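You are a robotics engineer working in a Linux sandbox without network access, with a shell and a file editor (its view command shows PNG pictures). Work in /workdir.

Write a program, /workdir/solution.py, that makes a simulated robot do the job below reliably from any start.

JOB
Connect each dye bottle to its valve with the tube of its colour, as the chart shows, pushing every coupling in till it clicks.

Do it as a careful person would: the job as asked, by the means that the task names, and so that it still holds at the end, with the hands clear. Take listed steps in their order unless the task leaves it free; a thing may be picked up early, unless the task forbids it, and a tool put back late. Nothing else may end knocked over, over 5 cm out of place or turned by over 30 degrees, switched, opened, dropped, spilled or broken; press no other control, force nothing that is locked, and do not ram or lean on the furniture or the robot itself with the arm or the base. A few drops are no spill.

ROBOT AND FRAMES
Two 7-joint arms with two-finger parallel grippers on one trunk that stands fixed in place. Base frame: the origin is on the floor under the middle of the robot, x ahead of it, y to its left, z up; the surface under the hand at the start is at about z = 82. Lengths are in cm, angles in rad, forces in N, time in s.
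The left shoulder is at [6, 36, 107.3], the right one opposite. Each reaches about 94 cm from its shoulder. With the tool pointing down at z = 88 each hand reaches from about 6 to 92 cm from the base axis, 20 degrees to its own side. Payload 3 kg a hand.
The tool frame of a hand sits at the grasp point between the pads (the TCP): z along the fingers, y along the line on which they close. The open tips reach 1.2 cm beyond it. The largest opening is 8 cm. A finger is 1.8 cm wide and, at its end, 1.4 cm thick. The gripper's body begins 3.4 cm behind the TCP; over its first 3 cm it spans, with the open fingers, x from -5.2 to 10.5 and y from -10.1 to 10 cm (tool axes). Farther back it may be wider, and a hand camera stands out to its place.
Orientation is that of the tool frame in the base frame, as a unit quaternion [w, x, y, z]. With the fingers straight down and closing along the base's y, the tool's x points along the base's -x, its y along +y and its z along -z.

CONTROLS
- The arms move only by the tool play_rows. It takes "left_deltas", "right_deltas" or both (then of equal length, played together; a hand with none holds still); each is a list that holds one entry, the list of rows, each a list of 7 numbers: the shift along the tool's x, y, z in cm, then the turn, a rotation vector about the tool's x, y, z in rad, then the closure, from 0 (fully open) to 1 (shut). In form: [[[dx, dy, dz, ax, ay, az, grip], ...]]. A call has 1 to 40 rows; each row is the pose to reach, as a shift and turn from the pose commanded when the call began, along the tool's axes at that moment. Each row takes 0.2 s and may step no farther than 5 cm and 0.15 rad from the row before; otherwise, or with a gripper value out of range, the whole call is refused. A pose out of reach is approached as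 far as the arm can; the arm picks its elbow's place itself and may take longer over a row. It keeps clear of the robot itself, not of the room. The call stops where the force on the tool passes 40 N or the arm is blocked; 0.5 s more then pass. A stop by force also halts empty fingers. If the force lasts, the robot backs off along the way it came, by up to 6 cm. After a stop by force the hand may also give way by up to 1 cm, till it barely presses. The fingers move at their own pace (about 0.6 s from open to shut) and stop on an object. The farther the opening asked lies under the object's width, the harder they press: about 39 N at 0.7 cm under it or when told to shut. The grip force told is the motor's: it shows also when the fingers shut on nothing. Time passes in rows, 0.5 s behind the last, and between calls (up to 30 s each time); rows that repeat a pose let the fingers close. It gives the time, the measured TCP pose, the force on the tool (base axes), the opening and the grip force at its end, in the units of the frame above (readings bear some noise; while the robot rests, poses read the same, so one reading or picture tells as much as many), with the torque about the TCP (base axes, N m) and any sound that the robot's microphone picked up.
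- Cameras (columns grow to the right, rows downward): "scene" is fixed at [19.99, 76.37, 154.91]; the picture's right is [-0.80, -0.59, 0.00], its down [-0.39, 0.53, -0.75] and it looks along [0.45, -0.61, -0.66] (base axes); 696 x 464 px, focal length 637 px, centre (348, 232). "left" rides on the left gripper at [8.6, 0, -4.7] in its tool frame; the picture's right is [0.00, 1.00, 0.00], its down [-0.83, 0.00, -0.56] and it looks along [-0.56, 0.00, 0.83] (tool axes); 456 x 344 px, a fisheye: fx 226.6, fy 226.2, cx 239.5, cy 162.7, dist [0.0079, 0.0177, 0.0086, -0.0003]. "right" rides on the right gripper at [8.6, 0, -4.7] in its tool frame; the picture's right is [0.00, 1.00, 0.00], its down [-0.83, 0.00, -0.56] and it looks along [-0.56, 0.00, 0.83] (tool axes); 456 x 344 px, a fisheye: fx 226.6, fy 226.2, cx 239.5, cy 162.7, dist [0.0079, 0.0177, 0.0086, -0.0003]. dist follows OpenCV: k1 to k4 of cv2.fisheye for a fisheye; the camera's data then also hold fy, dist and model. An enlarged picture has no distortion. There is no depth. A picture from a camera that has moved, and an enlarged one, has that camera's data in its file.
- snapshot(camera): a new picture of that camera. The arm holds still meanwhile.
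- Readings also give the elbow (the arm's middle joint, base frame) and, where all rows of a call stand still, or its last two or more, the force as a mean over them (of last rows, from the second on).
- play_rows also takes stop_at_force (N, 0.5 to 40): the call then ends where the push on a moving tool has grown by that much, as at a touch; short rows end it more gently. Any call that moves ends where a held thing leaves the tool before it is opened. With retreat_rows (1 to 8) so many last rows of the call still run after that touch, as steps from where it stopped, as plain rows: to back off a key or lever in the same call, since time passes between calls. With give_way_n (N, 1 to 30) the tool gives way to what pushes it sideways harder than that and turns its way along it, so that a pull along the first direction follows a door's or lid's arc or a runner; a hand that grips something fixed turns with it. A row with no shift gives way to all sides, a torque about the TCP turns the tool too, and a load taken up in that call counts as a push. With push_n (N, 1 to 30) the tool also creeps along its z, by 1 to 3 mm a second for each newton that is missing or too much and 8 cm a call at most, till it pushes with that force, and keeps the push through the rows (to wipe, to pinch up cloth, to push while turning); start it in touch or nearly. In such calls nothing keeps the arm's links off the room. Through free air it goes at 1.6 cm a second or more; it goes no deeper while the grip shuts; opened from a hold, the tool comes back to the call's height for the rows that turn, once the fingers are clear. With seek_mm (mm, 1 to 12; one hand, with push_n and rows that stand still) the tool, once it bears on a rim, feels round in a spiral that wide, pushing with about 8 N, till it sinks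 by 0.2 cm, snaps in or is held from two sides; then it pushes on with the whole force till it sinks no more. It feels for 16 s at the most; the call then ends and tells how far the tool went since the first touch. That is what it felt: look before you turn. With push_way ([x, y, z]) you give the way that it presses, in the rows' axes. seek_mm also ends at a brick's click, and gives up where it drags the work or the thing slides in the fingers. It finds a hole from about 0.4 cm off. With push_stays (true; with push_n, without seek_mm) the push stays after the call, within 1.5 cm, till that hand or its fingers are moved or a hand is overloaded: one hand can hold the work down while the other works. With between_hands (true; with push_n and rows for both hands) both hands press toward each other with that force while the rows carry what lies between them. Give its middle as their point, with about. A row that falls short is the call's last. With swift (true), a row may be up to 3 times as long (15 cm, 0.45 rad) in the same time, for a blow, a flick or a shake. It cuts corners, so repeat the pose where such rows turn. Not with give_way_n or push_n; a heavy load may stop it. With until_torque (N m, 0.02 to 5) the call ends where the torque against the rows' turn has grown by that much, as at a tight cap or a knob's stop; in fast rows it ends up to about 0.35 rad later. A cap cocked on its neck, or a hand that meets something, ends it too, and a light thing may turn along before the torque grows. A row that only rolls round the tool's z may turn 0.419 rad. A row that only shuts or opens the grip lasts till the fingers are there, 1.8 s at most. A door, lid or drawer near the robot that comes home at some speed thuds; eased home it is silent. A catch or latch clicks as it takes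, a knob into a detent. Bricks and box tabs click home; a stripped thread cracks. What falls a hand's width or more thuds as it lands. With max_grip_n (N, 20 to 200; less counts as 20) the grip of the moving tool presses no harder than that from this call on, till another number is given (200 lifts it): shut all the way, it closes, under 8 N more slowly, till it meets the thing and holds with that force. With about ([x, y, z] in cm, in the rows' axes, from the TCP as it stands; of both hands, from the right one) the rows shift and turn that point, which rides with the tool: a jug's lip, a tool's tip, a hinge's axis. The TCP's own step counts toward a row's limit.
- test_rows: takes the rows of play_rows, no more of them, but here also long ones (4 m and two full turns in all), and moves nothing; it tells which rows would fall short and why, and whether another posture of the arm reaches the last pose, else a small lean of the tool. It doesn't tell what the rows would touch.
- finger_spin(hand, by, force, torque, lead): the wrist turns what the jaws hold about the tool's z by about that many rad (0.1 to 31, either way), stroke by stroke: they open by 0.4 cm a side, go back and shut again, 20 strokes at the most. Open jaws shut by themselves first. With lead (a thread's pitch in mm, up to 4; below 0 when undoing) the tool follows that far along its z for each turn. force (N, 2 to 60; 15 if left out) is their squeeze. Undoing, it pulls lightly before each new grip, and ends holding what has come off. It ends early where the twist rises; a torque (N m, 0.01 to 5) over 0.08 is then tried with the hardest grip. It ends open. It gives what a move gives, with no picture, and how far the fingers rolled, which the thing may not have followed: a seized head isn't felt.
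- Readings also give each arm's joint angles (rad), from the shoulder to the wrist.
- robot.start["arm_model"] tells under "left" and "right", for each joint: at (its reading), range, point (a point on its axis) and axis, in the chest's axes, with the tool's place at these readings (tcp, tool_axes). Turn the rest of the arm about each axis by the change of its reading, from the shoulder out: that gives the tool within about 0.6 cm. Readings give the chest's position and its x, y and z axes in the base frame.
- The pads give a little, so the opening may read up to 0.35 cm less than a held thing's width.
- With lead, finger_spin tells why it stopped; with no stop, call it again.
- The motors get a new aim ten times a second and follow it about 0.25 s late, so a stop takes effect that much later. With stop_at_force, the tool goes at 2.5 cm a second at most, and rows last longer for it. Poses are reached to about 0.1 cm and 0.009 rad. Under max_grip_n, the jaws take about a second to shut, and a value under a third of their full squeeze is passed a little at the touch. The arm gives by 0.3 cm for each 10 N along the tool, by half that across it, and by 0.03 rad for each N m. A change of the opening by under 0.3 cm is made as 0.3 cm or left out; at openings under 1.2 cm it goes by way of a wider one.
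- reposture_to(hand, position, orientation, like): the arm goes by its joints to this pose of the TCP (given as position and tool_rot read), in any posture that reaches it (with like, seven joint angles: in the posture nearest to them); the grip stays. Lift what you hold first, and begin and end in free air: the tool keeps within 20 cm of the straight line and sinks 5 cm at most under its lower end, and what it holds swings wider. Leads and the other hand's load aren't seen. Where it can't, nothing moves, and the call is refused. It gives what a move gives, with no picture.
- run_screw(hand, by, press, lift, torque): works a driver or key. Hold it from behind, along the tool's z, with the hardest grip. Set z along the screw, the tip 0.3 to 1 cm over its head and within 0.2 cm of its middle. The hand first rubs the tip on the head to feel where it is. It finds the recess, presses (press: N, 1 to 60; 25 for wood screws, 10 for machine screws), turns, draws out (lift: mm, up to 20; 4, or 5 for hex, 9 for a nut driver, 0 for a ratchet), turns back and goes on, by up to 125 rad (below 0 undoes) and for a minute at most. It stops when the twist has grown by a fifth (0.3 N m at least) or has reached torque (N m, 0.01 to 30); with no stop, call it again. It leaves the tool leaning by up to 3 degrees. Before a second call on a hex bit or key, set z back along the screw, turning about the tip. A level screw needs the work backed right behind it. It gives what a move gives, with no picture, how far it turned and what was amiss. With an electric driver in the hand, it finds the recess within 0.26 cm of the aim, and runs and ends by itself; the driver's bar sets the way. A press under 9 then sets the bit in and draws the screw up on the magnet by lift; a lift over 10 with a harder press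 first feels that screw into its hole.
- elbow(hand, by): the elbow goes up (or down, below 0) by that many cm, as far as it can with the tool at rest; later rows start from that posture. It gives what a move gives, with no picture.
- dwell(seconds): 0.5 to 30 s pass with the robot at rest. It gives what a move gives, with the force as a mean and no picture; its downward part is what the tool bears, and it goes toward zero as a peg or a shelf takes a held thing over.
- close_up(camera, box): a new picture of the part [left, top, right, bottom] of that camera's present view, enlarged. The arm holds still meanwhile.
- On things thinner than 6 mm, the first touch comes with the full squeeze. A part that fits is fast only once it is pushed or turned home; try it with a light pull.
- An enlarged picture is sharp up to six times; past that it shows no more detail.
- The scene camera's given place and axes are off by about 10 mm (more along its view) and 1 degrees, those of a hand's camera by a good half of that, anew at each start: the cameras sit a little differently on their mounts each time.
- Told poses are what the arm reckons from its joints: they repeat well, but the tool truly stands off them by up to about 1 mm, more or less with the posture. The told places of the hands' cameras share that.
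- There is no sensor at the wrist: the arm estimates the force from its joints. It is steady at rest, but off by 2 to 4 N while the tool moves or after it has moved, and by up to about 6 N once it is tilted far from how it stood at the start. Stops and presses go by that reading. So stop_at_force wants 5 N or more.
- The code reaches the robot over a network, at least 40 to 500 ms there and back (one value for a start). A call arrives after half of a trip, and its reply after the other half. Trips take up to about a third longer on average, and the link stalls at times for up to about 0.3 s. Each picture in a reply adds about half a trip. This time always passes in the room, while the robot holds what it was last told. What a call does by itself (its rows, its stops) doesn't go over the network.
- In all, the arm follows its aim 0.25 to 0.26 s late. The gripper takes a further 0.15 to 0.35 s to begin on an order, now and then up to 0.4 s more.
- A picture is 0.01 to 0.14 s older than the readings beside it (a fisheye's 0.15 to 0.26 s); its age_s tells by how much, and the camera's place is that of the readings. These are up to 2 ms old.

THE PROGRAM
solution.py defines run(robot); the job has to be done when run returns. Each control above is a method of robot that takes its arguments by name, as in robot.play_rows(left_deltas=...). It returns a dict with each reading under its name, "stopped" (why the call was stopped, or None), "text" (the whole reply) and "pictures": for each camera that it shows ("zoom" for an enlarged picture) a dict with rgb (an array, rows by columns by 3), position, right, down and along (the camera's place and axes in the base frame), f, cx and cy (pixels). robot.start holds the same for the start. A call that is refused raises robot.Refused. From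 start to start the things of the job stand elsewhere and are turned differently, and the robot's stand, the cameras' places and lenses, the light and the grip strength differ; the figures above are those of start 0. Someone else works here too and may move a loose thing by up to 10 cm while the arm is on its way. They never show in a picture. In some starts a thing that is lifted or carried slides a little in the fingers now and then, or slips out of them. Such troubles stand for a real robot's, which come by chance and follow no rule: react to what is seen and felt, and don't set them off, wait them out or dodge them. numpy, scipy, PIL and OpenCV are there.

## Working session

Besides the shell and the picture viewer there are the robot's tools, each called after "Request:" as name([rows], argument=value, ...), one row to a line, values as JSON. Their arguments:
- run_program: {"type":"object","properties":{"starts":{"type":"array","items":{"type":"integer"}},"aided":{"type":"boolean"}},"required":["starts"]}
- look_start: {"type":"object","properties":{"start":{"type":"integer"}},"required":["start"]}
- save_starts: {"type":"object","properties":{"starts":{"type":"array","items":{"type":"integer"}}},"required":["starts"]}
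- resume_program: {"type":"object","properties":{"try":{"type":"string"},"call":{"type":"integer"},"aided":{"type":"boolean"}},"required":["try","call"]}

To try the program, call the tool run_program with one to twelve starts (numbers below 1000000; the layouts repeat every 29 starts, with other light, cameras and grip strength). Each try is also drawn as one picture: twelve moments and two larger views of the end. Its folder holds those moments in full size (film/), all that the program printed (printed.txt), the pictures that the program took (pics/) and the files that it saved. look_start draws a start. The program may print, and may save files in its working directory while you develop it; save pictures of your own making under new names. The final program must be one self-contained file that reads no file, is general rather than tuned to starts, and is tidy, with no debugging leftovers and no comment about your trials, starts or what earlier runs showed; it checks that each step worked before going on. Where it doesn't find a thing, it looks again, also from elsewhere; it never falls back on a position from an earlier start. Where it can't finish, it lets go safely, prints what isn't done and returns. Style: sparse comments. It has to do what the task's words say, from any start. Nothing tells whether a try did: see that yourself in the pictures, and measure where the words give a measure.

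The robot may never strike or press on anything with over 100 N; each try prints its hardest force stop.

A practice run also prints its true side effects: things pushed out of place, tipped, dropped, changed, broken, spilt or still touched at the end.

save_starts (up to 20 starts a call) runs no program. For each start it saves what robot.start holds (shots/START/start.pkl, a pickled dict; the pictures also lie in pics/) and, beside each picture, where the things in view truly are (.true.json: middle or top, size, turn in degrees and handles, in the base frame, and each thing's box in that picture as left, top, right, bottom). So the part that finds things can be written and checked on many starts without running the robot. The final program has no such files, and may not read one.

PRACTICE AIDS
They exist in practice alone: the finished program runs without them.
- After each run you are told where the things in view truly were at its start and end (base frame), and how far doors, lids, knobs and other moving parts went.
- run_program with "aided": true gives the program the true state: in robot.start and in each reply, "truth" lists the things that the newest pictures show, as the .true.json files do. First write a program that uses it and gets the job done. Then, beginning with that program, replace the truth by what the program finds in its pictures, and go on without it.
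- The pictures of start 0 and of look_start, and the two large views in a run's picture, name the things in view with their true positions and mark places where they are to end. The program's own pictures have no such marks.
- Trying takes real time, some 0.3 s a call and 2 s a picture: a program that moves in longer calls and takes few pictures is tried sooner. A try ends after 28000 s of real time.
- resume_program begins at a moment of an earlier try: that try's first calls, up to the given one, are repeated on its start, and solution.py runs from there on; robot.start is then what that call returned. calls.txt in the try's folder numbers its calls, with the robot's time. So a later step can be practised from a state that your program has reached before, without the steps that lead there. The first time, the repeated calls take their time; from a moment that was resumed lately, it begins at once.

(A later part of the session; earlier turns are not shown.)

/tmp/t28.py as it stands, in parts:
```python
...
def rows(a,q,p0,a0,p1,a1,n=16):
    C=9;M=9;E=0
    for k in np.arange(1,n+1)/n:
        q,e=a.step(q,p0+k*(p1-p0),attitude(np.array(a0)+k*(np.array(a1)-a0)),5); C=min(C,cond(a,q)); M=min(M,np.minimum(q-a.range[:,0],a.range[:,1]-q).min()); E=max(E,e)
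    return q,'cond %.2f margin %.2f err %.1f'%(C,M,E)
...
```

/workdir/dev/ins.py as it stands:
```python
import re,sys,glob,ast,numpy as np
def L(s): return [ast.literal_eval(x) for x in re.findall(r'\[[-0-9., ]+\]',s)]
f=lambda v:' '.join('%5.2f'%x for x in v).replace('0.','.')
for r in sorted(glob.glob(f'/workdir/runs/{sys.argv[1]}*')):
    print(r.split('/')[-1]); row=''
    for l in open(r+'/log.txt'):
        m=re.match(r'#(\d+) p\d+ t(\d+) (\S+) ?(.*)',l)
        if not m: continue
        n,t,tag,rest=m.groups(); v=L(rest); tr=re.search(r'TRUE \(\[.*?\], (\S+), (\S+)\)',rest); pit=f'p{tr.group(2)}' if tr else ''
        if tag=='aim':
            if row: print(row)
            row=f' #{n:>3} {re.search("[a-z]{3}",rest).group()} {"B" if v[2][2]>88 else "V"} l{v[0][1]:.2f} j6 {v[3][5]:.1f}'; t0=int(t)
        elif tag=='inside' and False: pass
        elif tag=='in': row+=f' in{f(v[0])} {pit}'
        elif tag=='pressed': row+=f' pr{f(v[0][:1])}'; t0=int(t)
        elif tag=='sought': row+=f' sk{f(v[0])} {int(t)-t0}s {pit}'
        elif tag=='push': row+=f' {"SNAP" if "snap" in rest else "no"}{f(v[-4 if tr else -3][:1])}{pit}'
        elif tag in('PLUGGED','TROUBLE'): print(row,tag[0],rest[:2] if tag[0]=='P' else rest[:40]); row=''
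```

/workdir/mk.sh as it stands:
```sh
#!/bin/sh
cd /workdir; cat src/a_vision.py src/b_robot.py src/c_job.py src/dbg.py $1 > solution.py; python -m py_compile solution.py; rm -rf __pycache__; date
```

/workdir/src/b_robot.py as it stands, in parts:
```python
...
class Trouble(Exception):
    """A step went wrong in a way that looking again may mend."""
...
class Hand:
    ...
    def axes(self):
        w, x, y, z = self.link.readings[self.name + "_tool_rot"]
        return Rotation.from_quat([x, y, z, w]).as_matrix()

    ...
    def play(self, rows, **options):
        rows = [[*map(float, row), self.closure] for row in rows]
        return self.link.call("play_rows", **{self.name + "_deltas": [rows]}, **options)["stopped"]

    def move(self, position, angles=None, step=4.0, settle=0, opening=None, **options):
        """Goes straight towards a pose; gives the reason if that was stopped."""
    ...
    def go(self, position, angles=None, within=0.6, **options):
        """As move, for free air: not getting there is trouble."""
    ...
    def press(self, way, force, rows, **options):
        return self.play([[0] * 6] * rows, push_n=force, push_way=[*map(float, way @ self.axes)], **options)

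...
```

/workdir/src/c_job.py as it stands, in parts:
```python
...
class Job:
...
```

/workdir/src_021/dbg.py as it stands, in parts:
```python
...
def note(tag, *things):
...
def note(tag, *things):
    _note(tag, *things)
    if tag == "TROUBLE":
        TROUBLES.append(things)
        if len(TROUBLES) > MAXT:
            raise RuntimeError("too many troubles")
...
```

```bash
cd /workdir && cp -r src src_023 && cat > src/x5.py <<'EOF'
LIMIT, MAXT = 2, 2
def wig(hand, way, force, rows, r, **o):
    t = np.arange(1, rows + 1) / rows
    side = np.cross(Z, way)
    off = (r * np.minimum(1, 1.6 * np.sin(np.pi * t)))[:, None] * (np.cos(4 * np.pi * t)[:, None] * Z + np.sin(4 * np.pi * t)[:, None] * side)
    rr = [[*(p @ hand.axes), 0, 0, 0] for p in off] + [[0] * 6] * 2
    return hand.play(rr, push_n=force, push_way=[*map(float, way @ hand.axes)], **o)
_set_in = Job.set_in
def set_in(self, hand, socket, mouth, angles):
    way, left = self.unit.axes[:, 0], self.unit.axes[:, 1]
    k = 0
    if self.tries[("x", socket)] == 0:
      self.tries[("x", socket)] = 1
      for dy, dz in ((0, 0), (0, -0.13), (0.13, 0), (0, 0.13), (-0.13, 0)):
        k += 1
        for v in np.roll([0, 1, 2, 3], k):
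            m = mouth + dy * left + dz * Z
            hand.go(m - 0.6 * way, angles, step=0.4, settle=2)
            hand.move(m + 1.2 * way, angles, step=0.08, stop_at_force=6)
            d0 = (hand.position - mouth) @ way
            heard = len(self.link.sounds)
            if v == 0: hand.press(way, 7, 18)
            if v == 1: wig(hand, way, 7, 16, 0.13)
            if v == 2: hand.press(way, 7, 18, give_way_n=2.5)
            if v == 3: wig(hand, way, 10, 16, 0.2)
            note("EXP", socket, int(v), dy, dz, d0, (hand.position - mouth) @ self.unit.axes, hand.angles - angles, self.link.readings[hand.name + "_contact_force"], self.link.sounds[heard:], hand.held.colour, hand.position)
            hand.move(hand.position - 0.9 * way, step=0.15)
    hand.go(mouth - 0.6 * way, angles, step=0.4, settle=2)
    hand.move(mouth + 1.2 * way, angles, step=0.08, stop_at_force=6)
    wig(hand, way, 8, 16, 0.15)
    note("pressed", (hand.position - mouth) @ self.unit.axes, hand.held.colour, hand.position)
    self.started.add(socket)
    self.pops = 999
    return True
Job.set_in = set_in
Job.check = lambda self: setattr(self, "checked", True)
EOF
./mk.sh src/x5.py
```

```text
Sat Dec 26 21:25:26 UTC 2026
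```

Request:
run_program(starts=[29,34,42,47,50,53], aided=true)

```text
start 29: the program ran to its end; ended at 874 s after 363 calls; force stops 1, the hardest at 40 N; side effects: none; picture: runs/024_start29/film.png
truly, at the start (base frame, cm): red tube middle [65.5, -28.7, 82.8]; red coupling middle [75.4, -32.5, 83.2], turned -122.0 degrees; red coupling middle [73.4, -35.9, 83.2], turned -122.0 degrees; yellow tube middle [53.1, 21.4, 82.8]; yellow coupling middle [63.6, 23.5, 83.2], turned -90.0 degrees; yellow coupling middle [63.6, 19.5, 83.2], turned -90.0 degrees; blue tube middle [53.1, 37.5, 82.8]; blue coupling middle [63.6, 39.5, 83.2], turned -90.0 degrees; blue coupling middle [63.6, 35.5, 83.2], turned -90.0 degrees; green tube middle [61.3, -35.5, 82.8]; green coupling middle [71.3, -39.3, 83.2], turned -122.0 degrees; green coupling middle [69.2, -42.7, 83.2], turned -122.0 degrees; orange tube middle [53.1, 29.4, 82.8]; orange coupling middle [63.6, 31.5, 83.2], turned -90.0 degrees; orange coupling middle [63.6, 27.5, 83.2], turned -90.0 degrees; purple tube middle [69.6, -21.9, 82.8]
truly, at the end (base frame, cm): red tube middle [65.5, -28.7, 82.8]; red coupling middle [75.4, -32.5, 83.2], turned -122.0 degrees; red coupling middle [73.4, -35.9, 83.2], turned -122.0 degrees; yellow tube middle [56.5, 8.2, 86.0]; yellow coupling middle [61.5, 13.4, 84.6], turned -98.0 degrees; yellow coupling middle [69.1, 8.0, 90.7], turned -97.0 degrees; blue tube middle [53.1, 38.0, 82.8]; blue coupling middle [63.6, 39.9, 83.2], turned -91.0 degrees; blue coupling middle [63.6, 35.9, 83.2], turned -91.0 degrees; green tube middle [61.3, -35.5, 82.8]; green coupling middle [71.3, -39.3, 83.2], turned -122.0 degrees; green coupling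 middle [69.2, -42.7, 83.2], turned -122.0 degrees; orange tube middle [53.2, 29.9, 82.8]; orange coupling middle [63.7, 31.8, 83.2], turned -91.0 degrees; orange coupling middle [63.7, 27.8, 83.2], turned -91.0 degrees; purple tube middle [69.6, -21.9, 82.8]
Trying again: the yellow coupling doesn't click home
Not done: the green tube is not connected to valve 2.
Not done: the green tube is not connected to its bottle.
Not done: the red tube is not connected to valve 3.
Not done: the red tube is not connected to its bottle.
Not done: the purple tube is not connected to valve 4.
Not done: the purple tube is not connected to its bottle.
Not done: the blue tube is not connected to valve 5.
Not done: the blue tube is not connected to its bottle.
Not done: the orange tube is not connected to valve 6.
Not done: the orange tube is not connected to its bottle.
time 873.6 troubles 1 2 snaps 0 pops

start 34: the program ran to its end; ended at 635 s after 290 calls; force stops 0; side effects: none; picture: runs/024_start34/film.png
truly, at the start (base frame, cm): red tube middle [43.2, -30.5, 82.8]; red coupling middle [53.4, -27.2, 83.2], turned -83.0 degrees; red coupling middle [53.8, -31.2, 83.2], turned -83.0 degrees; yellow tube middle [42.2, 22.0, 82.8]; yellow coupling middle [52.7, 23.7, 83.2], turned -92.0 degrees; yellow coupling middle [52.6, 19.7, 83.2], turned -92.0 degrees; blue tube middle [42.8, 38.1, 82.8]; blue coupling middle [53.4, 39.7, 83.2], turned -92.0 degrees; blue coupling middle [53.2, 35.7, 83.2], turned -92.0 degrees; green tube middle [44.1, -38.4, 82.8]; green coupling middle [54.3, -35.2, 83.2], turned -83.0 degrees; green coupling middle [54.8, -39.2, 83.2], turned -83.0 degrees; orange tube middle [42.5, 30.0, 82.8]; orange coupling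 middle [53.0, 31.7, 83.2], turned -92.0 degrees; orange coupling middle [52.9, 27.7, 83.2], turned -92.0 degrees; purple tube middle [42.3, -22.5, 82.8]
truly, at the end (base frame, cm): red tube middle [43.2, -30.5, 82.8]; red coupling middle [53.4, -27.2, 83.2], turned -83.0 degrees; red coupling middle [53.8, -31.2, 83.2], turned -83.0 degrees; yellow tube middle [45.1, 7.3, 86.3]; yellow coupling middle [49.8, 12.8, 84.6], turned -94.0 degrees; yellow coupling middle [57.7, 7.9, 90.8], turned -93.0 degrees; blue tube middle [42.8, 38.1, 82.8]; blue coupling middle [53.4, 39.6, 83.2], turned -92.0 degrees; blue coupling middle [53.2, 35.6, 83.2], turned -92.0 degrees; green tube middle [44.1, -38.4, 82.8]; green coupling middle [54.3, -35.2, 83.2], turned -83.0 degrees; green coupling middle [54.8, -39.2, 83.2], turned -83.0 degrees; orange tube middle [42.5, 30.0, 82.8]; orange coupling middle [53.1, 31.6, 83.2], turned -92.0 degrees; orange coupling middle [52.9, 27.6, 83.2], turned -92.0 degrees; purple tube middle [42.3, -22.5, 82.8]
Not done: the green tube is not connected to valve 2.
Not done: the green tube is not connected to its bottle.
Not done: the red tube is not connected to valve 3.
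Not done: the red tube is not connected to its bottle.
Not done: the purple tube is not connected to valve 4.
Not done: the purple tube is not connected to its bottle.
Not done: the blue tube is not connected to valve 5.
Not done: the blue tube is not connected to its bottle.
Not done: the orange tube is not connected to valve 6.
Not done: the orange tube is not connected to its bottle.
time 635.0 troubles 0 2 snaps 0 pops

start 42: the program ran to its end; ended at 626 s after 270 calls; force stops 0; side effects: none; picture: runs/024_start42/film.png
truly, at the start (base frame, cm): red tube middle [45.7, -21.1, 82.8]; red coupling middle [56.1, -18.8, 83.2], turned -89.0 degrees; red coupling middle [56.2, -22.8, 83.2], turned -89.0 degrees; yellow tube middle [41.9, 31.0, 82.8]; yellow coupling middle [52.5, 32.6, 83.2], turned -93.0 degrees; yellow coupling middle [52.3, 28.6, 83.2], turned -93.0 degrees; blue tube middle [42.7, 47.0, 82.8]; blue coupling middle [53.3, 48.5, 83.2], turned -93.0 degrees; blue coupling middle [53.1, 44.5, 83.2], turned -93.0 degrees; green tube middle [45.8, -29.0, 82.8]; green coupling middle [56.3, -26.8, 83.2], turned -89.0 degrees; green coupling middle [56.3, -30.8, 83.2], turned -89.0 degrees; orange tube middle [42.3, 39.0, 82.8]; orange coupling middle [52.9, 40.5, 83.2], turned -93.0 degrees; orange coupling middle [52.7, 36.6, 83.2], turned -93.0 degrees; purple tube middle [45.5, -13.1, 82.8]
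truly, at the end (base frame, cm): red tube middle [45.7, -21.1, 82.8]; red coupling middle [56.1, -18.8, 83.2], turned -89.0 degrees; red coupling middle [56.2, -22.8, 83.2], turned -89.0 degrees; yellow tube middle [43.9, 11.7, 86.3]; yellow coupling middle [48.2, 17.5, 84.6], turned -90.0 degrees; yellow coupling middle [56.5, 13.3, 90.8], turned -90.0 degrees; blue tube middle [42.7, 47.0, 82.8]; blue coupling middle [53.3, 48.5, 83.2], turned -93.0 degrees; blue coupling middle [53.1, 44.5, 83.2], turned -93.0 degrees; green tube middle [45.8, -29.0, 82.8]; green coupling middle [56.3, -26.8, 83.2], turned -89.0 degrees; green coupling middle [56.3, -30.8, 83.2], turned -89.0 degrees; orange tube middle [42.3, 39.0, 82.8]; orange coupling middle [52.9, 40.5, 83.2], turned -93.0 degrees; orange coupling middle [52.7, 36.6, 83.2], turned -93.0 degrees; purple tube middle [45.5, -13.1, 82.8]
Not done: the green tube is not connected to valve 2.
Not done: the green tube is not connected to its bottle.
Not done: the red tube is not connected to valve 3.
Not done: the red tube is not connected to its bottle.
Not done: the purple tube is not connected to valve 4.
Not done: the purple tube is not connected to its bottle.
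Not done: the blue tube is not connected to valve 5.
Not done: the blue tube is not connected to its bottle.
Not done: the orange tube is not connected to valve 6.
Not done: the orange tube is not connected to its bottle.
time 625.4 troubles 0 2 snaps 0 pops

start 47: the program ran to its end; ended at 629 s after 292 calls; force stops 1, the hardest at 40 N; side effects: none; picture: runs/024_start47/film.png
truly, at the start (base frame, cm): red tube middle [75.6, -48.6, 82.8]; red coupling middle [85.3, -44.2, 83.2], turned -77.0 degrees; red coupling middle [86.2, -48.1, 83.2], turned -77.0 degrees; yellow tube middle [62.5, 6.6, 82.8]; yellow coupling middle [73.0, 8.5, 83.2], turned -91.0 degrees; yellow coupling middle [72.9, 4.5, 83.2], turned -91.0 degrees; blue tube middle [62.7, 22.6, 82.8]; blue coupling middle [73.2, 24.5, 83.2], turned -91.0 degrees; blue coupling middle [73.1, 20.5, 83.2], turned -91.0 degrees; green tube middle [77.4, -56.4, 82.8]; green coupling middle [87.2, -52.0, 83.2], turned -77.0 degrees; green coupling middle [88.1, -55.9, 83.2], turned -77.0 degrees; orange tube middle [62.6, 14.6, 82.8]; orange coupling middle [73.1, 16.5, 83.2], turned -91.0 degrees; orange coupling middle [73.0, 12.5, 83.2], turned -91.0 degrees; purple tube middle [73.8, -40.9, 82.8]
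truly, at the end (base frame, cm): red tube middle [75.6, -48.6, 82.8]; red coupling middle [85.3, -44.2, 83.2], turned -77.0 degrees; red coupling middle [86.2, -48.1, 83.2], turned -77.0 degrees; yellow tube middle [61.7, -6.9, 84.0]; yellow coupling middle [69.8, -2.2, 84.6], turned -94.0 degrees; yellow coupling middle [72.6, -6.7, 88.5], turned -75.0 degrees; blue tube middle [62.7, 22.6, 82.8]; blue coupling middle [73.2, 24.5, 83.2], turned -91.0 degrees; blue coupling middle [73.1, 20.5, 83.2], turned -91.0 degrees; green tube middle [77.4, -56.4, 82.8]; green coupling middle [87.2, -52.0, 83.2], turned -77.0 degrees; green coupling middle [88.1, -55.9, 83.2], turned -77.0 degrees; orange tube middle [62.6, 14.6, 82.8]; orange coupling middle [73.1, 16.5, 83.2], turned -91.0 degrees; orange coupling middle [73.0, 12.5, 83.2], turned -91.0 degrees; purple tube middle [73.8, -40.9, 82.8]
Trying again: the yellow coupling sits badly in the fingers
Trying again: the yellow coupling is not as it seemed
Trying again: the yellow coupling is not as it seemed
ABORT too many troubles
time 628.9 troubles 3 1 snaps 0 pops

start 50: the program ran to its end; ended at 702 s after 316 calls; force stops 1, the hardest at 40 N; side effects: none; picture: runs/024_start50/film.png
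truly, at the start (base frame, cm): red tube middle [56.3, -33.9, 82.8]; red coupling middle [66.4, -37.4, 83.2], turned -120.0 degrees; red coupling middle [64.4, -40.9, 83.2], turned -120.0 degrees; yellow tube middle [47.2, 16.2, 82.8]; yellow coupling middle [57.7, 18.1, 83.2], turned -91.0 degrees; yellow coupling middle [57.6, 14.1, 83.2], turned -91.0 degrees; blue tube middle [47.4, 32.3, 82.8]; blue coupling middle [58.0, 34.1, 83.2], turned -91.0 degrees; blue coupling middle [57.9, 30.1, 83.2], turned -91.0 degrees; green tube middle [52.3, -40.8, 82.8]; green coupling middle [62.4, -44.4, 83.2], turned -120.0 degrees; green coupling middle [60.4, -47.8, 83.2], turned -120.0 degrees; orange tube middle [47.3, 24.2, 82.8]; orange coupling middle [57.8, 26.1, 83.2], turned -91.0 degrees; orange coupling middle [57.8, 22.1, 83.2], turned -91.0 degrees; purple tube middle [60.3, -27.0, 82.8]
truly, at the end (base frame, cm): red tube middle [56.3, -33.9, 82.8]; red coupling middle [66.4, -37.4, 83.2], turned -120.0 degrees; red coupling middle [64.4, -40.9, 83.2], turned -120.0 degrees; yellow tube middle [50.5, 2.4, 86.2]; yellow coupling middle [55.3, 7.9, 84.6], turned -95.0 degrees; yellow coupling middle [63.1, 2.9, 90.8], turned -95.0 degrees; blue tube middle [47.4, 31.9, 82.8]; blue coupling middle [58.0, 33.8, 83.2], turned -90.0 degrees; blue coupling middle [57.9, 29.8, 83.2], turned -90.0 degrees; green tube middle [52.3, -40.8, 82.8]; green coupling middle [62.4, -44.4, 83.2], turned -120.0 degrees; green coupling middle [60.4, -47.8, 83.2], turned -120.0 degrees; orange tube middle [47.3, 23.8, 82.8]; orange coupling middle [57.8, 25.9, 83.2], turned -90.0 degrees; orange coupling middle [57.7, 21.8, 83.2], turned -90.0 degrees; purple tube middle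 [60.3, -27.0, 82.8]
Not done: the green tube is not connected to valve 2.
Not done: the green tube is not connected to its bottle.
Not done: the red tube is not connected to valve 3.
Not done: the red tube is not connected to its bottle.
Not done: the purple tube is not connected to valve 4.
Not done: the purple tube is not connected to its bottle.
Not done: the blue tube is not connected to valve 5.
Not done: the blue tube is not connected to its bottle.
Not done: the orange tube is not connected to valve 6.
Not done: the orange tube is not connected to its bottle.
time 701.7 troubles 0 2 snaps 0 pops

start 53: the program ran to its end; ended at 679 s after 293 calls; force stops 0; side effects: none; picture: runs/024_start53/film.png
truly, at the start (base frame, cm): red tube middle [55.7, -35.5, 82.8]; red coupling middle [66.2, -33.6, 83.2], turned -91.0 degrees; red coupling middle [66.1, -37.6, 83.2], turned -91.0 degrees; yellow tube middle [47.0, 12.7, 82.8]; yellow coupling middle [57.5, 14.6, 83.2], turned -91.0 degrees; yellow coupling middle [57.4, 10.6, 83.2], turned -91.0 degrees; blue tube middle [47.1, 28.7, 82.8]; blue coupling middle [57.7, 30.6, 83.2], turned -91.0 degrees; blue coupling middle [57.6, 26.6, 83.2], turned -91.0 degrees; green tube middle [55.5, -43.5, 82.8]; green coupling middle [66.0, -41.6, 83.2], turned -91.0 degrees; green coupling middle [66.0, -45.6, 83.2], turned -91.0 degrees; orange tube middle [47.1, 20.7, 82.8]; orange coupling middle [57.6, 22.6, 83.2], turned -91.0 degrees; orange coupling middle [57.5, 18.6, 83.2], turned -91.0 degrees; purple tube middle [55.8, -27.5, 82.8]
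truly, at the end (base frame, cm): red tube middle [55.7, -35.5, 82.8]; red coupling middle [66.2, -33.6, 83.2], turned -91.0 degrees; red coupling middle [66.1, -37.6, 83.2], turned -91.0 degrees; yellow tube middle [50.3, -2.7, 86.4]; yellow coupling middle [55.1, 2.8, 84.6], turned -95.0 degrees; yellow coupling middle [63.0, -2.2, 90.8], turned -94.0 degrees; blue tube middle [47.2, 28.7, 82.8]; blue coupling middle [57.7, 30.5, 83.2], turned -91.0 degrees; blue coupling middle [57.6, 26.5, 83.2], turned -91.0 degrees; green tube middle [55.5, -43.5, 82.8]; green coupling middle [66.0, -41.6, 83.2], turned -91.0 degrees; green coupling middle [66.0, -45.6, 83.2], turned -91.0 degrees; orange tube middle [47.1, 20.6, 82.8]; orange coupling middle [57.6, 22.5, 83.2], turned -91.0 degrees; orange coupling middle [57.5, 18.5, 83.2], turned -91.0 degrees; purple tube middle [55.8, -27.5, 82.8]
Not done: the green tube is not connected to valve 2.
Not done: the green tube is not connected to its bottle.
Not done: the red tube is not connected to valve 3.
Not done: the red tube is not connected to its bottle.
Not done: the purple tube is not connected to valve 4.
Not done: the purple tube is not connected to its bottle.
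Not done: the blue tube is not connected to valve 5.
Not done: the blue tube is not connected to its bottle.
Not done: the orange tube is not connected to valve 6.
Not done: the orange tube is not connected to its bottle.
time 678.8 troubles 0 2 snaps 0 pops
```

```bash
cd /workdir && cat > dev/exp.py <<'EOF'
import re,sys,glob,ast,numpy as np
def L(s): return [ast.literal_eval(x) for x in re.findall(r'\[[-0-9., ]+\]',s)]
for r in sorted(glob.glob(f'/workdir/runs/{sys.argv[1]}*')):
    print(r.split('/')[-1]); rows={}
    for l in open(r+'/log.txt'):
        m=re.match(r'#(\d+) p\d+ t(\d+) EXP (\d+) (\d) (\S+) (\S+) (\S+) (.*)',l)
        if m:
            n,t,s,v,dy,dz,d0,rest=m.groups(); a=L(rest); tr=re.search(r'TRUE \(\[.*?\], (\S+), (\S+)\)',rest)
            rows.setdefault((s,dy,dz),{})[v]=f"{float(d0):5.2f}>{a[0][0]:5.2f} p{tr.group(2) if tr else '?':>3}{'S' if 'snap' in rest else ' '}"
    for k,v in rows.items(): print('%s %5s %5s'%k,' | '.join(v.get(str(i),'-') for i in range(4)).replace('0.','.'))
EOF
python dev/exp.py 024; python dev/ins.py 024
```

```text
024_start29
0     0     0 -.09>-.06 p  1  | -.16> .46 p  0  | -.06> .47 p  0  | -.12> .58 p  0 
0     0 -0.13  .11> .52 p -2  | -.05> .46 p -2  | -.19> .03 p -1  | -.10> .50 p -2 
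0  0.13     0  .04> .26 p -2  |  .06> .46 p -2  |  .11> .57 p -2  | -.08> .62 p -2 
0     0  0.13 -.04> .19 p -2  |  .10> .52 p -2  |  .12> .52 p -1  |  .15> .64 p -1 
0 -0.13     0 -.19>-.15 p -2  | -.03> .30 p -2  |  .15> .59 p -2  | -.20> .62 p -2 
7     0     0  .15> .59 p -2  |  .17> .61 p -1  |  .01> .33 p -2  | -.01> .66 p -2 
7     0 -0.13  .21> .46 p -6  |  .11> .31 p-10  |  .04> .54 p -3  |  .04> .62 p -5 
7  0.13     0  .21> .34 p -8  |  .02> .26 p -7  |  .02> .26 p -6  |  .03> .40 p -9 
7     0  0.13 -.04> .40 p -5  |  .12> .44 p -6  |  .26> .45 p -5  |  .28> .72 p -4 
7 -0.13     0  .07> .43 p -9  |  .36> .47 p -8  |  .44> .49 p -8  |  .07> .46 p-11 
024_start34
0     0     0 -.06> .36 p -1  | -.18> .13 p -1  | -.19> .12 p -2  | -.21> .43 p -1 
0     0 -0.13 -.04> .16 p -4  | -.06> .15 p -5  | -.20> .14 p -2  | -.19> .36 p -4 
0  0.13     0 -.07> .18 p -3  | -.25> .19 p -4  | -.15> .15 p -5  | -.13> .42 p -4 
0     0  0.13 -.26>-.23 p -2  | -.24> .15 p -2  | -.17> .18 p -2  | -.22> .49 p -1 
0 -0.13     0 -.25>-.24 p -2  | -.03> .10 p -2  | -.20>-.18 p -2  | -.23> .17 p -2 
7     0     0 -.08> .39 p  0  | -.06> .37 p  0  | -.05> .05 p  0  | -.09> .46 p  0 
7     0 -0.13 -.15> .15 p -2  | -.03> .15 p -2  | -.17> .26 p -1  | -.26> .43 p -2 
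7  0.13     0 -.22> .09 p -2  | -.18> .33 p -2  | -.16> .13 p -1  | -.22> .48 p -2 
7     0  0.13 -.31> .11 p -1  | -.18> .13 p -1  | -.31>-.28 p -1  | -.17> .47 p  0 
7 -0.13     0 -.30>-.28 p -1  | -.17> .35 p  0  | -.16> .13 p  0  | -.22> .47 p  0 
024_start42
0     0     0 -.07> .13 p  0  |  .05> .48 p  0  | -.11> .19 p  1  | -.07> .51 p  0 
0     0 -0.13 -.08> .20 p -1  | -.10> .37 p -1  | -.11>-.08 p  0  | -.09> .46 p -1 
0  0.13     0 -.06> .18 p -1  |  .09> .21 p -1  | -.07> .14 p  0  | -.03> .50 p -1 
0     0  0.13 -.20>-.19 p -1  | -.21> .03 p  0  | -.04> .20 p  0  | -.09> .54 p  1 
0 -0.13     0 -.12>-.08 p  0  | -.21>-.05 p  0  | -.11>-.10 p  0  | -.21> .54 p  0 
7     0     0 -.10> .02 p  0  | -.23> .06 p  0  | -.18> .06 p -1  | -.11> .51 p  0 
7     0 -0.13 -.09>-.04 p -2  |  .06> .15 p -2  | -.20> .41 p  0  | -.13> .13 p -2 
7  0.13     0 -.01> .10 p  0  | -.13> .12 p -2  | -.13> .17 p -1  |  .06> .49 p -1 
7     0  0.13 -.25> .01 p  0  | -.21>-.02 p  0  | -.21>-.19 p  0  | -.20> .49 p  1 
7 -0.13     0 -.20>-.17 p  0  | -.18>-.03 p -1  | -.20>-.14 p  0  | -.20>-.16 p  0 
024_start47
0     0     0  .08> .58 p  1  |  .19> .60 p  1  |  .03> .59 p  1  |  .04> .71 p  2 
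0     0 -0.13  .11> .59 p  1  |  .10> .60 p  1  |  .00> .35 p  1  |  .07> .71 p  1 
0  0.13     0  .03> .62 p  1  |  .10> .35 p  1  |  .17> .62 p  2  |  .06> .71 p  1 
0     0  0.13 -.09>-.09 p  1  |  .00> .66 p  2  |  .00> .35 p  2  |  .08> .67 p  2 
0 -0.13     0  .04> .38 p  2  | -.01> .62 p  2  |  .10> .37 p  2  | -.04> .62 p  2 
7     0     0 -.27>-.23 p  1  | -.17> .16 p  0  | -.14> .36 p  2  | -.17> .52 p  1 
7     0 -0.13 -.22> .08 p -2  | -.19> .17 p -3  | -.35>-.31 p  1  | -.36>-.26 p -1 
7  0.13     0 -.18>-.05 p -6  | -.38>-.02 p -7  | -.15>-.01 p -5  | -.16> .04 p -7 
7     0  0.13 -.09>-.06 p -6  | -.07> .05 p -3  | -.05>-.01 p -4  | -.10> .24 p -5 
7 -0.13     0 -.28>-.23 p -8  | -.19> .01 p-10  | -.17>-.01 p -9  | -.40>-.35 p -6 
024_start50
0     0     0  .06> .40 p -2  |  .04> .43 p -2  |  .05> .44 p -1  | -.23> .54 p -2 
0     0 -0.13  .09> .40 p -4  |  .08> .39 p -5  | -.16> .18 p -3  | -.18> .43 p -5 
0  0.13     0 -.10> .51 p -2  | -.22> .23 p -3  |  .06> .24 p -3  | -.09> .58 p -2 
0     0  0.13  .14> .62 p  0  |  .11> .54 p  0  |  .15> .26 p -1  |  .16> .65 p -1 
0 -0.13     0 -.07> .48 p -4  | -.05> .32 p -4  | -.02> .28 p -4  | -.11> .58 p -3 
7     0     0 -.09> .03 p -1  | -.10> .35 p -2  | -.11> .36 p -1  | -.25> .34 p -3 
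7     0 -0.13 -.04> .09 p -4  | -.07> .08 p -4  | -.34> .09 p -3  | -.08> .30 p -4 
7  0.13     0  .04> .42 p -2  | -.06> .38 p -1  | -.20> .35 p -1  | -.05> .44 p -3 
7     0  0.13 -.34>-.29 p -2  | -.05> .44 p -1  |  .04> .44 p -1  | -.01> .53 p  0 
7 -0.13     0 -.25>-.24 p  0  | -.28> .44 p -2  | -.15> .39 p -2  | -.28>-.27 p  0 
024_start53
0     0     0 -.04> .53 p  0  | -.00> .58 p  0  |  .12> .31 p  0  |  .11> .65 p  0 
0     0 -0.13 -.01> .32 p -3  |  .18> .56 p -3  | -.02> .55 p -1  | -.02> .62 p -3 
0  0.13     0  .08> .64 p -1  | -.13> .60 p -2  |  .14> .37 p -1  |  .04> .74 p -2 
0     0  0.13 -.09>-.06 p -1  |  .02> .66 p  1  |  .12> .62 p  1  | -.00> .73 p  1 
0 -0.13     0  .07> .12 p -1  |  .16> .73 p -3  |  .15> .82 p -3  | -.07> .05 p  0 
7     0     0  .10> .70 p  1  |  .09> .68 p  0  |  .23> .68 p  0  |  .23> .75 p  0 
7     0 -0.13  .00> .63 p -1  |  .10> .76 p -1  |  .06> .67 p  0  |  .01> .77 p  0 
7  0.13     0 -.04>-.04 p  0  | -.06> .39 p  0  | -.05> .67 p  0  | -.07> .80 p  0 
7     0  0.13  .09> .72 p  0  | -.02> .70 p  0  |  .12> .74 p  0  |  .10> .82 p  1 
7 -0.13     0  .13> .73 p  0  |  .14> .77 p  0  |  .30> .75 p  0  |  .23> .81 p  1 
024_start29
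 pr .57 SNAP .71p-2 P 0 
 pr .53 no .73p-7 no 1.34p-8 pr .55 no .82p-4 no 1.59p-3 pr .30 no .45p-4 no 1.05p-5 T the yellow coupling doesn't click home b
 pr .57 SNAP .76p-1 P 7 
024_start34
 pr .41 no .92p-4 no 1.67p-3 pr .46 SNAP .68p0 P 0 
 pr .45 SNAP .82p-1 P 7 
024_start42
 pr .25 SNAP .86p0 P 0 
 pr .27 SNAP .88p0 P 7 
024_start47
 pr .71 SNAP .81p1 P 0 
 pr 1.93 no .77p-16 no 1.10p-16 T the yellow coupling sits badly in the fi
 T the yellow coupling is not as it seemed 
 T the yellow coupling is not as it seemed 
024_start50
 pr .50 no .96p-4 no 1.60p-4 pr .06 SNAP .86p-1 P 0 
 pr .48 no .86p-2 no 1.40p-2 pr .41 SNAP .71p-1 P 7 
024_start53
 pr .76 no .74p-4 no 1.81p-4 pr .67 SNAP .82p0 P 0 
 pr .82 SNAP .88p0 P 7 
```

```bash
cd /workdir && cat > src/x6.py <<'EOF'
LIMIT, MAXT = 2, 0
def wig(hand, way, force, rows, ry, rz, up=0.0, **o):
    t = np.arange(1, rows + 1) / rows
    side = np.cross(Z, way)
    off = np.minimum(1, 1.6 * np.sin(np.pi * t))[:, None] * (rz * np.cos(4 * np.pi * t)[:, None] * Z + ry * np.sin(4 * np.pi * t)[:, None] * side) + up * Z
    rr = [[*(p @ hand.axes), 0, 0, 0] for p in off] + [[*(up * Z @ hand.axes), 0, 0, 0]] * 2
    return hand.play(rr, push_n=force, push_way=[*map(float, way @ hand.axes)], **o)
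def set_in(self, hand, socket, mouth, angles):
    way, left = self.unit.axes[:, 0], self.unit.axes[:, 1]
    k = 0
    if self.tries[("x", socket)] == 0:
      self.tries[("x", socket)] = 1
      for dy, dz in ((0.04, 0), (0.04, 0.13), (0.16, 0), (-0.08, 0), (0.04, -0.13)):
        k += 1
        for v in np.roll([0, 1, 2], k):
            m = mouth + dy * left + dz * Z
            hand.go(m - 0.7 * way, angles, step=0.4, settle=2)
            hand.move(m + 1.2 * way, angles, step=0.08, stop_at_force=6)
            heard = len(self.link.sounds)
            wig(hand, way, 10, 16, 0.22, 0.18)
            d0 = (hand.position - mouth) @ way
            note("wig", socket, d0, hand.held.colour, hand.position)
            if d0 > 0.05:
                if v == 0: hand.move(hand.position + 1.3 * way, step=0.06, stop_at_force=26)
                if v == 1: wig(hand, way, 15, 16, 0.12, 0.15)
                if v == 2: wig(hand, way, 19, 16, 0.12, 0.15)
            note("EXP", socket, int(v), dy, dz, d0, (hand.position - mouth) @ self.unit.axes, hand.angles - angles, self.link.readings[hand.name + "_contact_force"], self.link.sounds[heard:], hand.held.colour, hand.position)
            here = mouth + ((hand.position - mouth) @ way) * way + 0.04 * left
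            hand.move(here - 0.35 * way, angles, step=0.15, settle=1)
            hand.move(mouth - 0.7 * way + 0.04 * left, angles, step=0.12)
            note("out", self.link.sounds[heard:], hand.held.colour, hand.position)
    raise Trouble("end") if socket >= 6 else Next()
class Next(Exception): pass
def set_in2(self, hand, socket, mouth, angles):
    try:
        set_in(self, hand, socket, mouth, angles)
    except Next:
        way = self.unit.axes[:, 0]
        hand.move(mouth + 1.2 * way, angles, step=0.08, stop_at_force=6)
        wig(hand, way, 10, 16, 0.22, 0.18)
        self.started.add(socket)
        self.pops = 999
        return True
    except Trouble:
        raise RuntimeError("done")
Job.set_in = set_in2
Job.check = lambda self: setattr(self, "checked", True)
EOF
./mk.sh src/x6.py
```

```text
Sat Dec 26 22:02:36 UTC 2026
```

Request:
run_program(starts=[29,34,42,47,50], aided=true)

```text
start 29: the program ran to its end; ended at 690 s after 218 calls; force stops 2, the hardest at 42 N; side effects: du yellow tube a is still touched; picture: runs/025_start29/film.png
truly, at the start (base frame, cm): red tube middle [65.5, -28.7, 82.8]; red coupling middle [75.4, -32.5, 83.2], turned -122.0 degrees; red coupling middle [73.4, -35.9, 83.2], turned -122.0 degrees; yellow tube middle [53.1, 21.4, 82.8]; yellow coupling middle [63.6, 23.5, 83.2], turned -90.0 degrees; yellow coupling middle [63.6, 19.5, 83.2], turned -90.0 degrees; blue tube middle [53.1, 37.5, 82.8]; blue coupling middle [63.6, 39.5, 83.2], turned -90.0 degrees; blue coupling middle [63.6, 35.5, 83.2], turned -90.0 degrees; green tube middle [61.3, -35.5, 82.8]; green coupling middle [71.3, -39.3, 83.2], turned -122.0 degrees; green coupling middle [69.2, -42.7, 83.2], turned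 -122.0 degrees; orange tube middle [53.1, 29.4, 82.8]; orange coupling middle [63.6, 31.5, 83.2], turned -90.0 degrees; orange coupling middle [63.6, 27.5, 83.2], turned -90.0 degrees; purple tube middle [69.6, -21.9, 82.8]
truly, at the end (base frame, cm): red tube middle [65.5, -28.7, 82.8]; red coupling middle [75.4, -32.5, 83.2], turned -122.0 degrees; red coupling middle [73.4, -35.9, 83.2], turned -122.0 degrees; yellow tube middle [52.6, 12.4, 83.0]; yellow coupling middle [65.9, 15.7, 84.6], turned -114.0 degrees; yellow coupling middle [51.5, -2.3, 82.7], turned -177.0 degrees; blue tube middle [53.1, 37.5, 82.8]; blue coupling middle [63.6, 39.5, 83.2], turned -90.0 degrees; blue coupling middle [63.6, 35.5, 83.2], turned -90.0 degrees; green tube middle [61.3, -35.5, 82.8]; green coupling middle [71.3, -39.3, 83.2], turned -122.0 degrees; green coupling middle [69.2, -42.7, 83.2], turned -122.0 degrees; orange tube middle [53.1, 29.5, 82.8]; orange coupling middle [63.6, 31.5, 83.2], turned -90.0 degrees; orange coupling middle [63.6, 27.6, 83.2], turned -89.0 degrees; purple tube middle [69.6, -21.9, 82.8]
Trying again: the yellow coupling doesn't click home
ABORT too many troubles
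time 689.9 troubles 1 0 snaps 0 pops

start 34: the program ran to its end; ended at 876 s after 300 calls; force stops 3, the hardest at 40 N; side effects: du base is still touched; du yellow tube b is still touched; picture: runs/025_start34/film.png
truly, at the start (base frame, cm): red tube middle [43.2, -30.5, 82.8]; red coupling middle [53.4, -27.2, 83.2], turned -83.0 degrees; red coupling middle [53.8, -31.2, 83.2], turned -83.0 degrees; yellow tube middle [42.2, 22.0, 82.8]; yellow coupling middle [52.7, 23.7, 83.2], turned -92.0 degrees; yellow coupling middle [52.6, 19.7, 83.2], turned -92.0 degrees; blue tube middle [42.8, 38.1, 82.8]; blue coupling middle [53.4, 39.7, 83.2], turned -92.0 degrees; blue coupling middle [53.2, 35.7, 83.2], turned -92.0 degrees; green tube middle [44.1, -38.4, 82.8]; green coupling middle [54.3, -35.2, 83.2], turned -83.0 degrees; green coupling middle [54.8, -39.2, 83.2], turned -83.0 degrees; orange tube middle [42.5, 30.0, 82.8]; orange coupling middle [53.0, 31.7, 83.2], turned -92.0 degrees; orange coupling middle [52.9, 27.7, 83.2], turned -92.0 degrees; purple tube middle [42.3, -22.5, 82.8]
truly, at the end (base frame, cm): red tube middle [43.2, -30.5, 82.8]; red coupling middle [53.4, -27.2, 83.2], turned -83.0 degrees; red coupling middle [53.8, -31.2, 83.2], turned -83.0 degrees; yellow tube middle [47.4, 9.9, 85.6]; yellow coupling middle [55.5, 13.2, 84.6], turned -106.0 degrees; yellow coupling middle [58.6, 7.6, 90.8], turned -103.0 degrees; blue tube middle [42.8, 38.1, 82.8]; blue coupling middle [53.4, 39.7, 83.2], turned -92.0 degrees; blue coupling middle [53.2, 35.7, 83.2], turned -92.0 degrees; green tube middle [44.1, -38.4, 82.8]; green coupling middle [54.3, -35.2, 83.2], turned -83.0 degrees; green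 coupling middle [54.8, -39.2, 83.2], turned -83.0 degrees; orange tube middle [42.5, 30.0, 82.8]; orange coupling middle [53.0, 31.7, 83.2], turned -92.0 degrees; orange coupling middle [52.9, 27.7, 83.2], turned -92.0 degrees; purple tube middle [42.3, -22.5, 82.8]
ABORT done
time 876.1 troubles 0 11 snaps 10 pops

start 42: the program ran to its end; ended at 696 s after 283 calls; force stops 1, the hardest at 40 N; side effects: du base is still touched; du yellow tube b is still touched; picture: runs/025_start42/film.png
truly, at the start (base frame, cm): red tube middle [45.7, -21.1, 82.8]; red coupling middle [56.1, -18.8, 83.2], turned -89.0 degrees; red coupling middle [56.2, -22.8, 83.2], turned -89.0 degrees; yellow tube middle [41.9, 31.0, 82.8]; yellow coupling middle [52.5, 32.6, 83.2], turned -93.0 degrees; yellow coupling middle [52.3, 28.6, 83.2], turned -93.0 degrees; blue tube middle [42.7, 47.0, 82.8]; blue coupling middle [53.3, 48.5, 83.2], turned -93.0 degrees; blue coupling middle [53.1, 44.5, 83.2], turned -93.0 degrees; green tube middle [45.8, -29.0, 82.8]; green coupling middle [56.3, -26.8, 83.2], turned -89.0 degrees; green coupling middle [56.3, -30.8, 83.2], turned -89.0 degrees; orange tube middle [42.3, 39.0, 82.8]; orange coupling middle [52.9, 40.5, 83.2], turned -93.0 degrees; orange coupling middle [52.7, 36.6, 83.2], turned -93.0 degrees; purple tube middle [45.5, -13.1, 82.8]
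truly, at the end (base frame, cm): red tube middle [45.7, -21.1, 82.8]; red coupling middle [56.1, -18.8, 83.2], turned -89.0 degrees; red coupling middle [56.2, -22.8, 83.2], turned -89.0 degrees; yellow tube middle [42.6, 13.0, 86.2]; yellow coupling middle [49.1, 17.9, 84.6], turned -92.0 degrees; yellow coupling middle [54.4, 13.5, 91.1], turned -89.0 degrees; blue tube middle [42.7, 47.1, 82.8]; blue coupling middle [53.3, 48.5, 83.2], turned -93.0 degrees; blue coupling middle [53.1, 44.5, 83.2], turned -93.0 degrees; green tube middle [45.8, -29.0, 82.8]; green coupling middle [56.3, -26.8, 83.2], turned -89.0 degrees; green coupling middle [56.3, -30.8, 83.2], turned -89.0 degrees; orange tube middle [42.3, 39.0, 82.8]; orange coupling middle [52.9, 40.5, 83.2], turned -93.0 degrees; orange coupling middle [52.7, 36.6, 83.2], turned -93.0 degrees; purple tube middle [45.5, -13.1, 82.8]
ABORT done
time 695.9 troubles 0 6 snaps 5 pops

start 47: the program ran to its end; ended at 860 s after 299 calls; force stops 0; side effects: du base is still touched; du yellow tube b is still touched; picture: runs/025_start47/film.png
truly, at the start (base frame, cm): red tube middle [75.6, -48.6, 82.8]; red coupling middle [85.3, -44.2, 83.2], turned -77.0 degrees; red coupling middle [86.2, -48.1, 83.2], turned -77.0 degrees; yellow tube middle [62.5, 6.6, 82.8]; yellow coupling middle [73.0, 8.5, 83.2], turned -91.0 degrees; yellow coupling middle [72.9, 4.5, 83.2], turned -91.0 degrees; blue tube middle [62.7, 22.6, 82.8]; blue coupling middle [73.2, 24.5, 83.2], turned -91.0 degrees; blue coupling middle [73.1, 20.5, 83.2], turned -91.0 degrees; green tube middle [77.4, -56.4, 82.8]; green coupling middle [87.2, -52.0, 83.2], turned -77.0 degrees; green coupling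 middle [88.1, -55.9, 83.2], turned -77.0 degrees; orange tube middle [62.6, 14.6, 82.8]; orange coupling middle [73.1, 16.5, 83.2], turned -91.0 degrees; orange coupling middle [73.0, 12.5, 83.2], turned -91.0 degrees; purple tube middle [73.8, -40.9, 82.8]
truly, at the end (base frame, cm): red tube middle [75.6, -48.6, 82.8]; red coupling middle [85.3, -44.2, 83.2], turned -77.0 degrees; red coupling middle [86.2, -48.1, 83.2], turned -77.0 degrees; yellow tube middle [65.3, -5.1, 86.3]; yellow coupling middle [73.3, -1.8, 84.6], turned -103.0 degrees; yellow coupling middle [76.9, -6.7, 91.0], turned -97.0 degrees; blue tube middle [62.7, 22.6, 82.8]; blue coupling middle [73.2, 24.4, 83.2], turned -91.0 degrees; blue coupling middle [73.1, 20.4, 83.2], turned -91.0 degrees; green tube middle [77.4, -56.4, 82.8]; green coupling middle [87.2, -52.0, 83.2], turned -77.0 degrees; green coupling middle [88.1, -55.9, 83.2], turned -77.0 degrees; orange tube middle [62.6, 14.6, 82.8]; orange coupling middle [73.1, 16.4, 83.2], turned -91.0 degrees; orange coupling middle [73.0, 12.4, 83.2], turned -91.0 degrees; purple tube middle [73.8, -40.9, 82.8]
ABORT done
time 859.8 troubles 0 11 snaps 10 pops

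start 50: the program ran to its end; ended at 859 s after 297 calls; force stops 2, the hardest at 40 N; side effects: du base is still touched; du yellow tube b is still touched; picture: runs/025_start50/film.png
truly, at the start (base frame, cm): red tube middle [56.3, -33.9, 82.8]; red coupling middle [66.4, -37.4, 83.2], turned -120.0 degrees; red coupling middle [64.4, -40.9, 83.2], turned -120.0 degrees; yellow tube middle [47.2, 16.2, 82.8]; yellow coupling middle [57.7, 18.1, 83.2], turned -91.0 degrees; yellow coupling middle [57.6, 14.1, 83.2], turned -91.0 degrees; blue tube middle [47.4, 32.3, 82.8]; blue coupling middle [58.0, 34.1, 83.2], turned -91.0 degrees; blue coupling middle [57.9, 30.1, 83.2], turned -91.0 degrees; green tube middle [52.3, -40.8, 82.8]; green coupling middle [62.4, -44.4, 83.2], turned -120.0 degrees; green coupling middle [60.4, -47.8, 83.2], turned -120.0 degrees; orange tube middle [47.3, 24.2, 82.8]; orange coupling middle [57.8, 26.1, 83.2], turned -91.0 degrees; orange coupling middle [57.8, 22.1, 83.2], turned -91.0 degrees; purple tube middle [60.3, -27.0, 82.8]
truly, at the end (base frame, cm): red tube middle [56.3, -33.9, 82.8]; red coupling middle [66.4, -37.4, 83.2], turned -120.0 degrees; red coupling middle [64.4, -40.9, 83.2], turned -120.0 degrees; yellow tube middle [50.1, 5.4, 85.9]; yellow coupling middle [59.0, 9.2, 84.6], turned -103.0 degrees; yellow coupling middle [60.9, 2.9, 90.7], turned -93.0 degrees; blue tube middle [47.4, 32.3, 82.8]; blue coupling middle [58.0, 34.1, 83.2], turned -91.0 degrees; blue coupling middle [57.9, 30.1, 83.2], turned -91.0 degrees; green tube middle [52.3, -40.8, 82.8]; green coupling middle [62.4, -44.4, 83.2], turned -120.0 degrees; green coupling middle [60.4, -47.8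, 83.2], turned -120.0 degrees; orange tube middle [47.3, 24.2, 82.8]; orange coupling middle [57.8, 26.1, 83.2], turned -91.0 degrees; orange coupling middle [57.8, 22.1, 83.2], turned -91.0 degrees; purple tube middle [60.3, -27.0, 82.8]
ABORT done
time 859.3 troubles 0 6 snaps 5 pops
```

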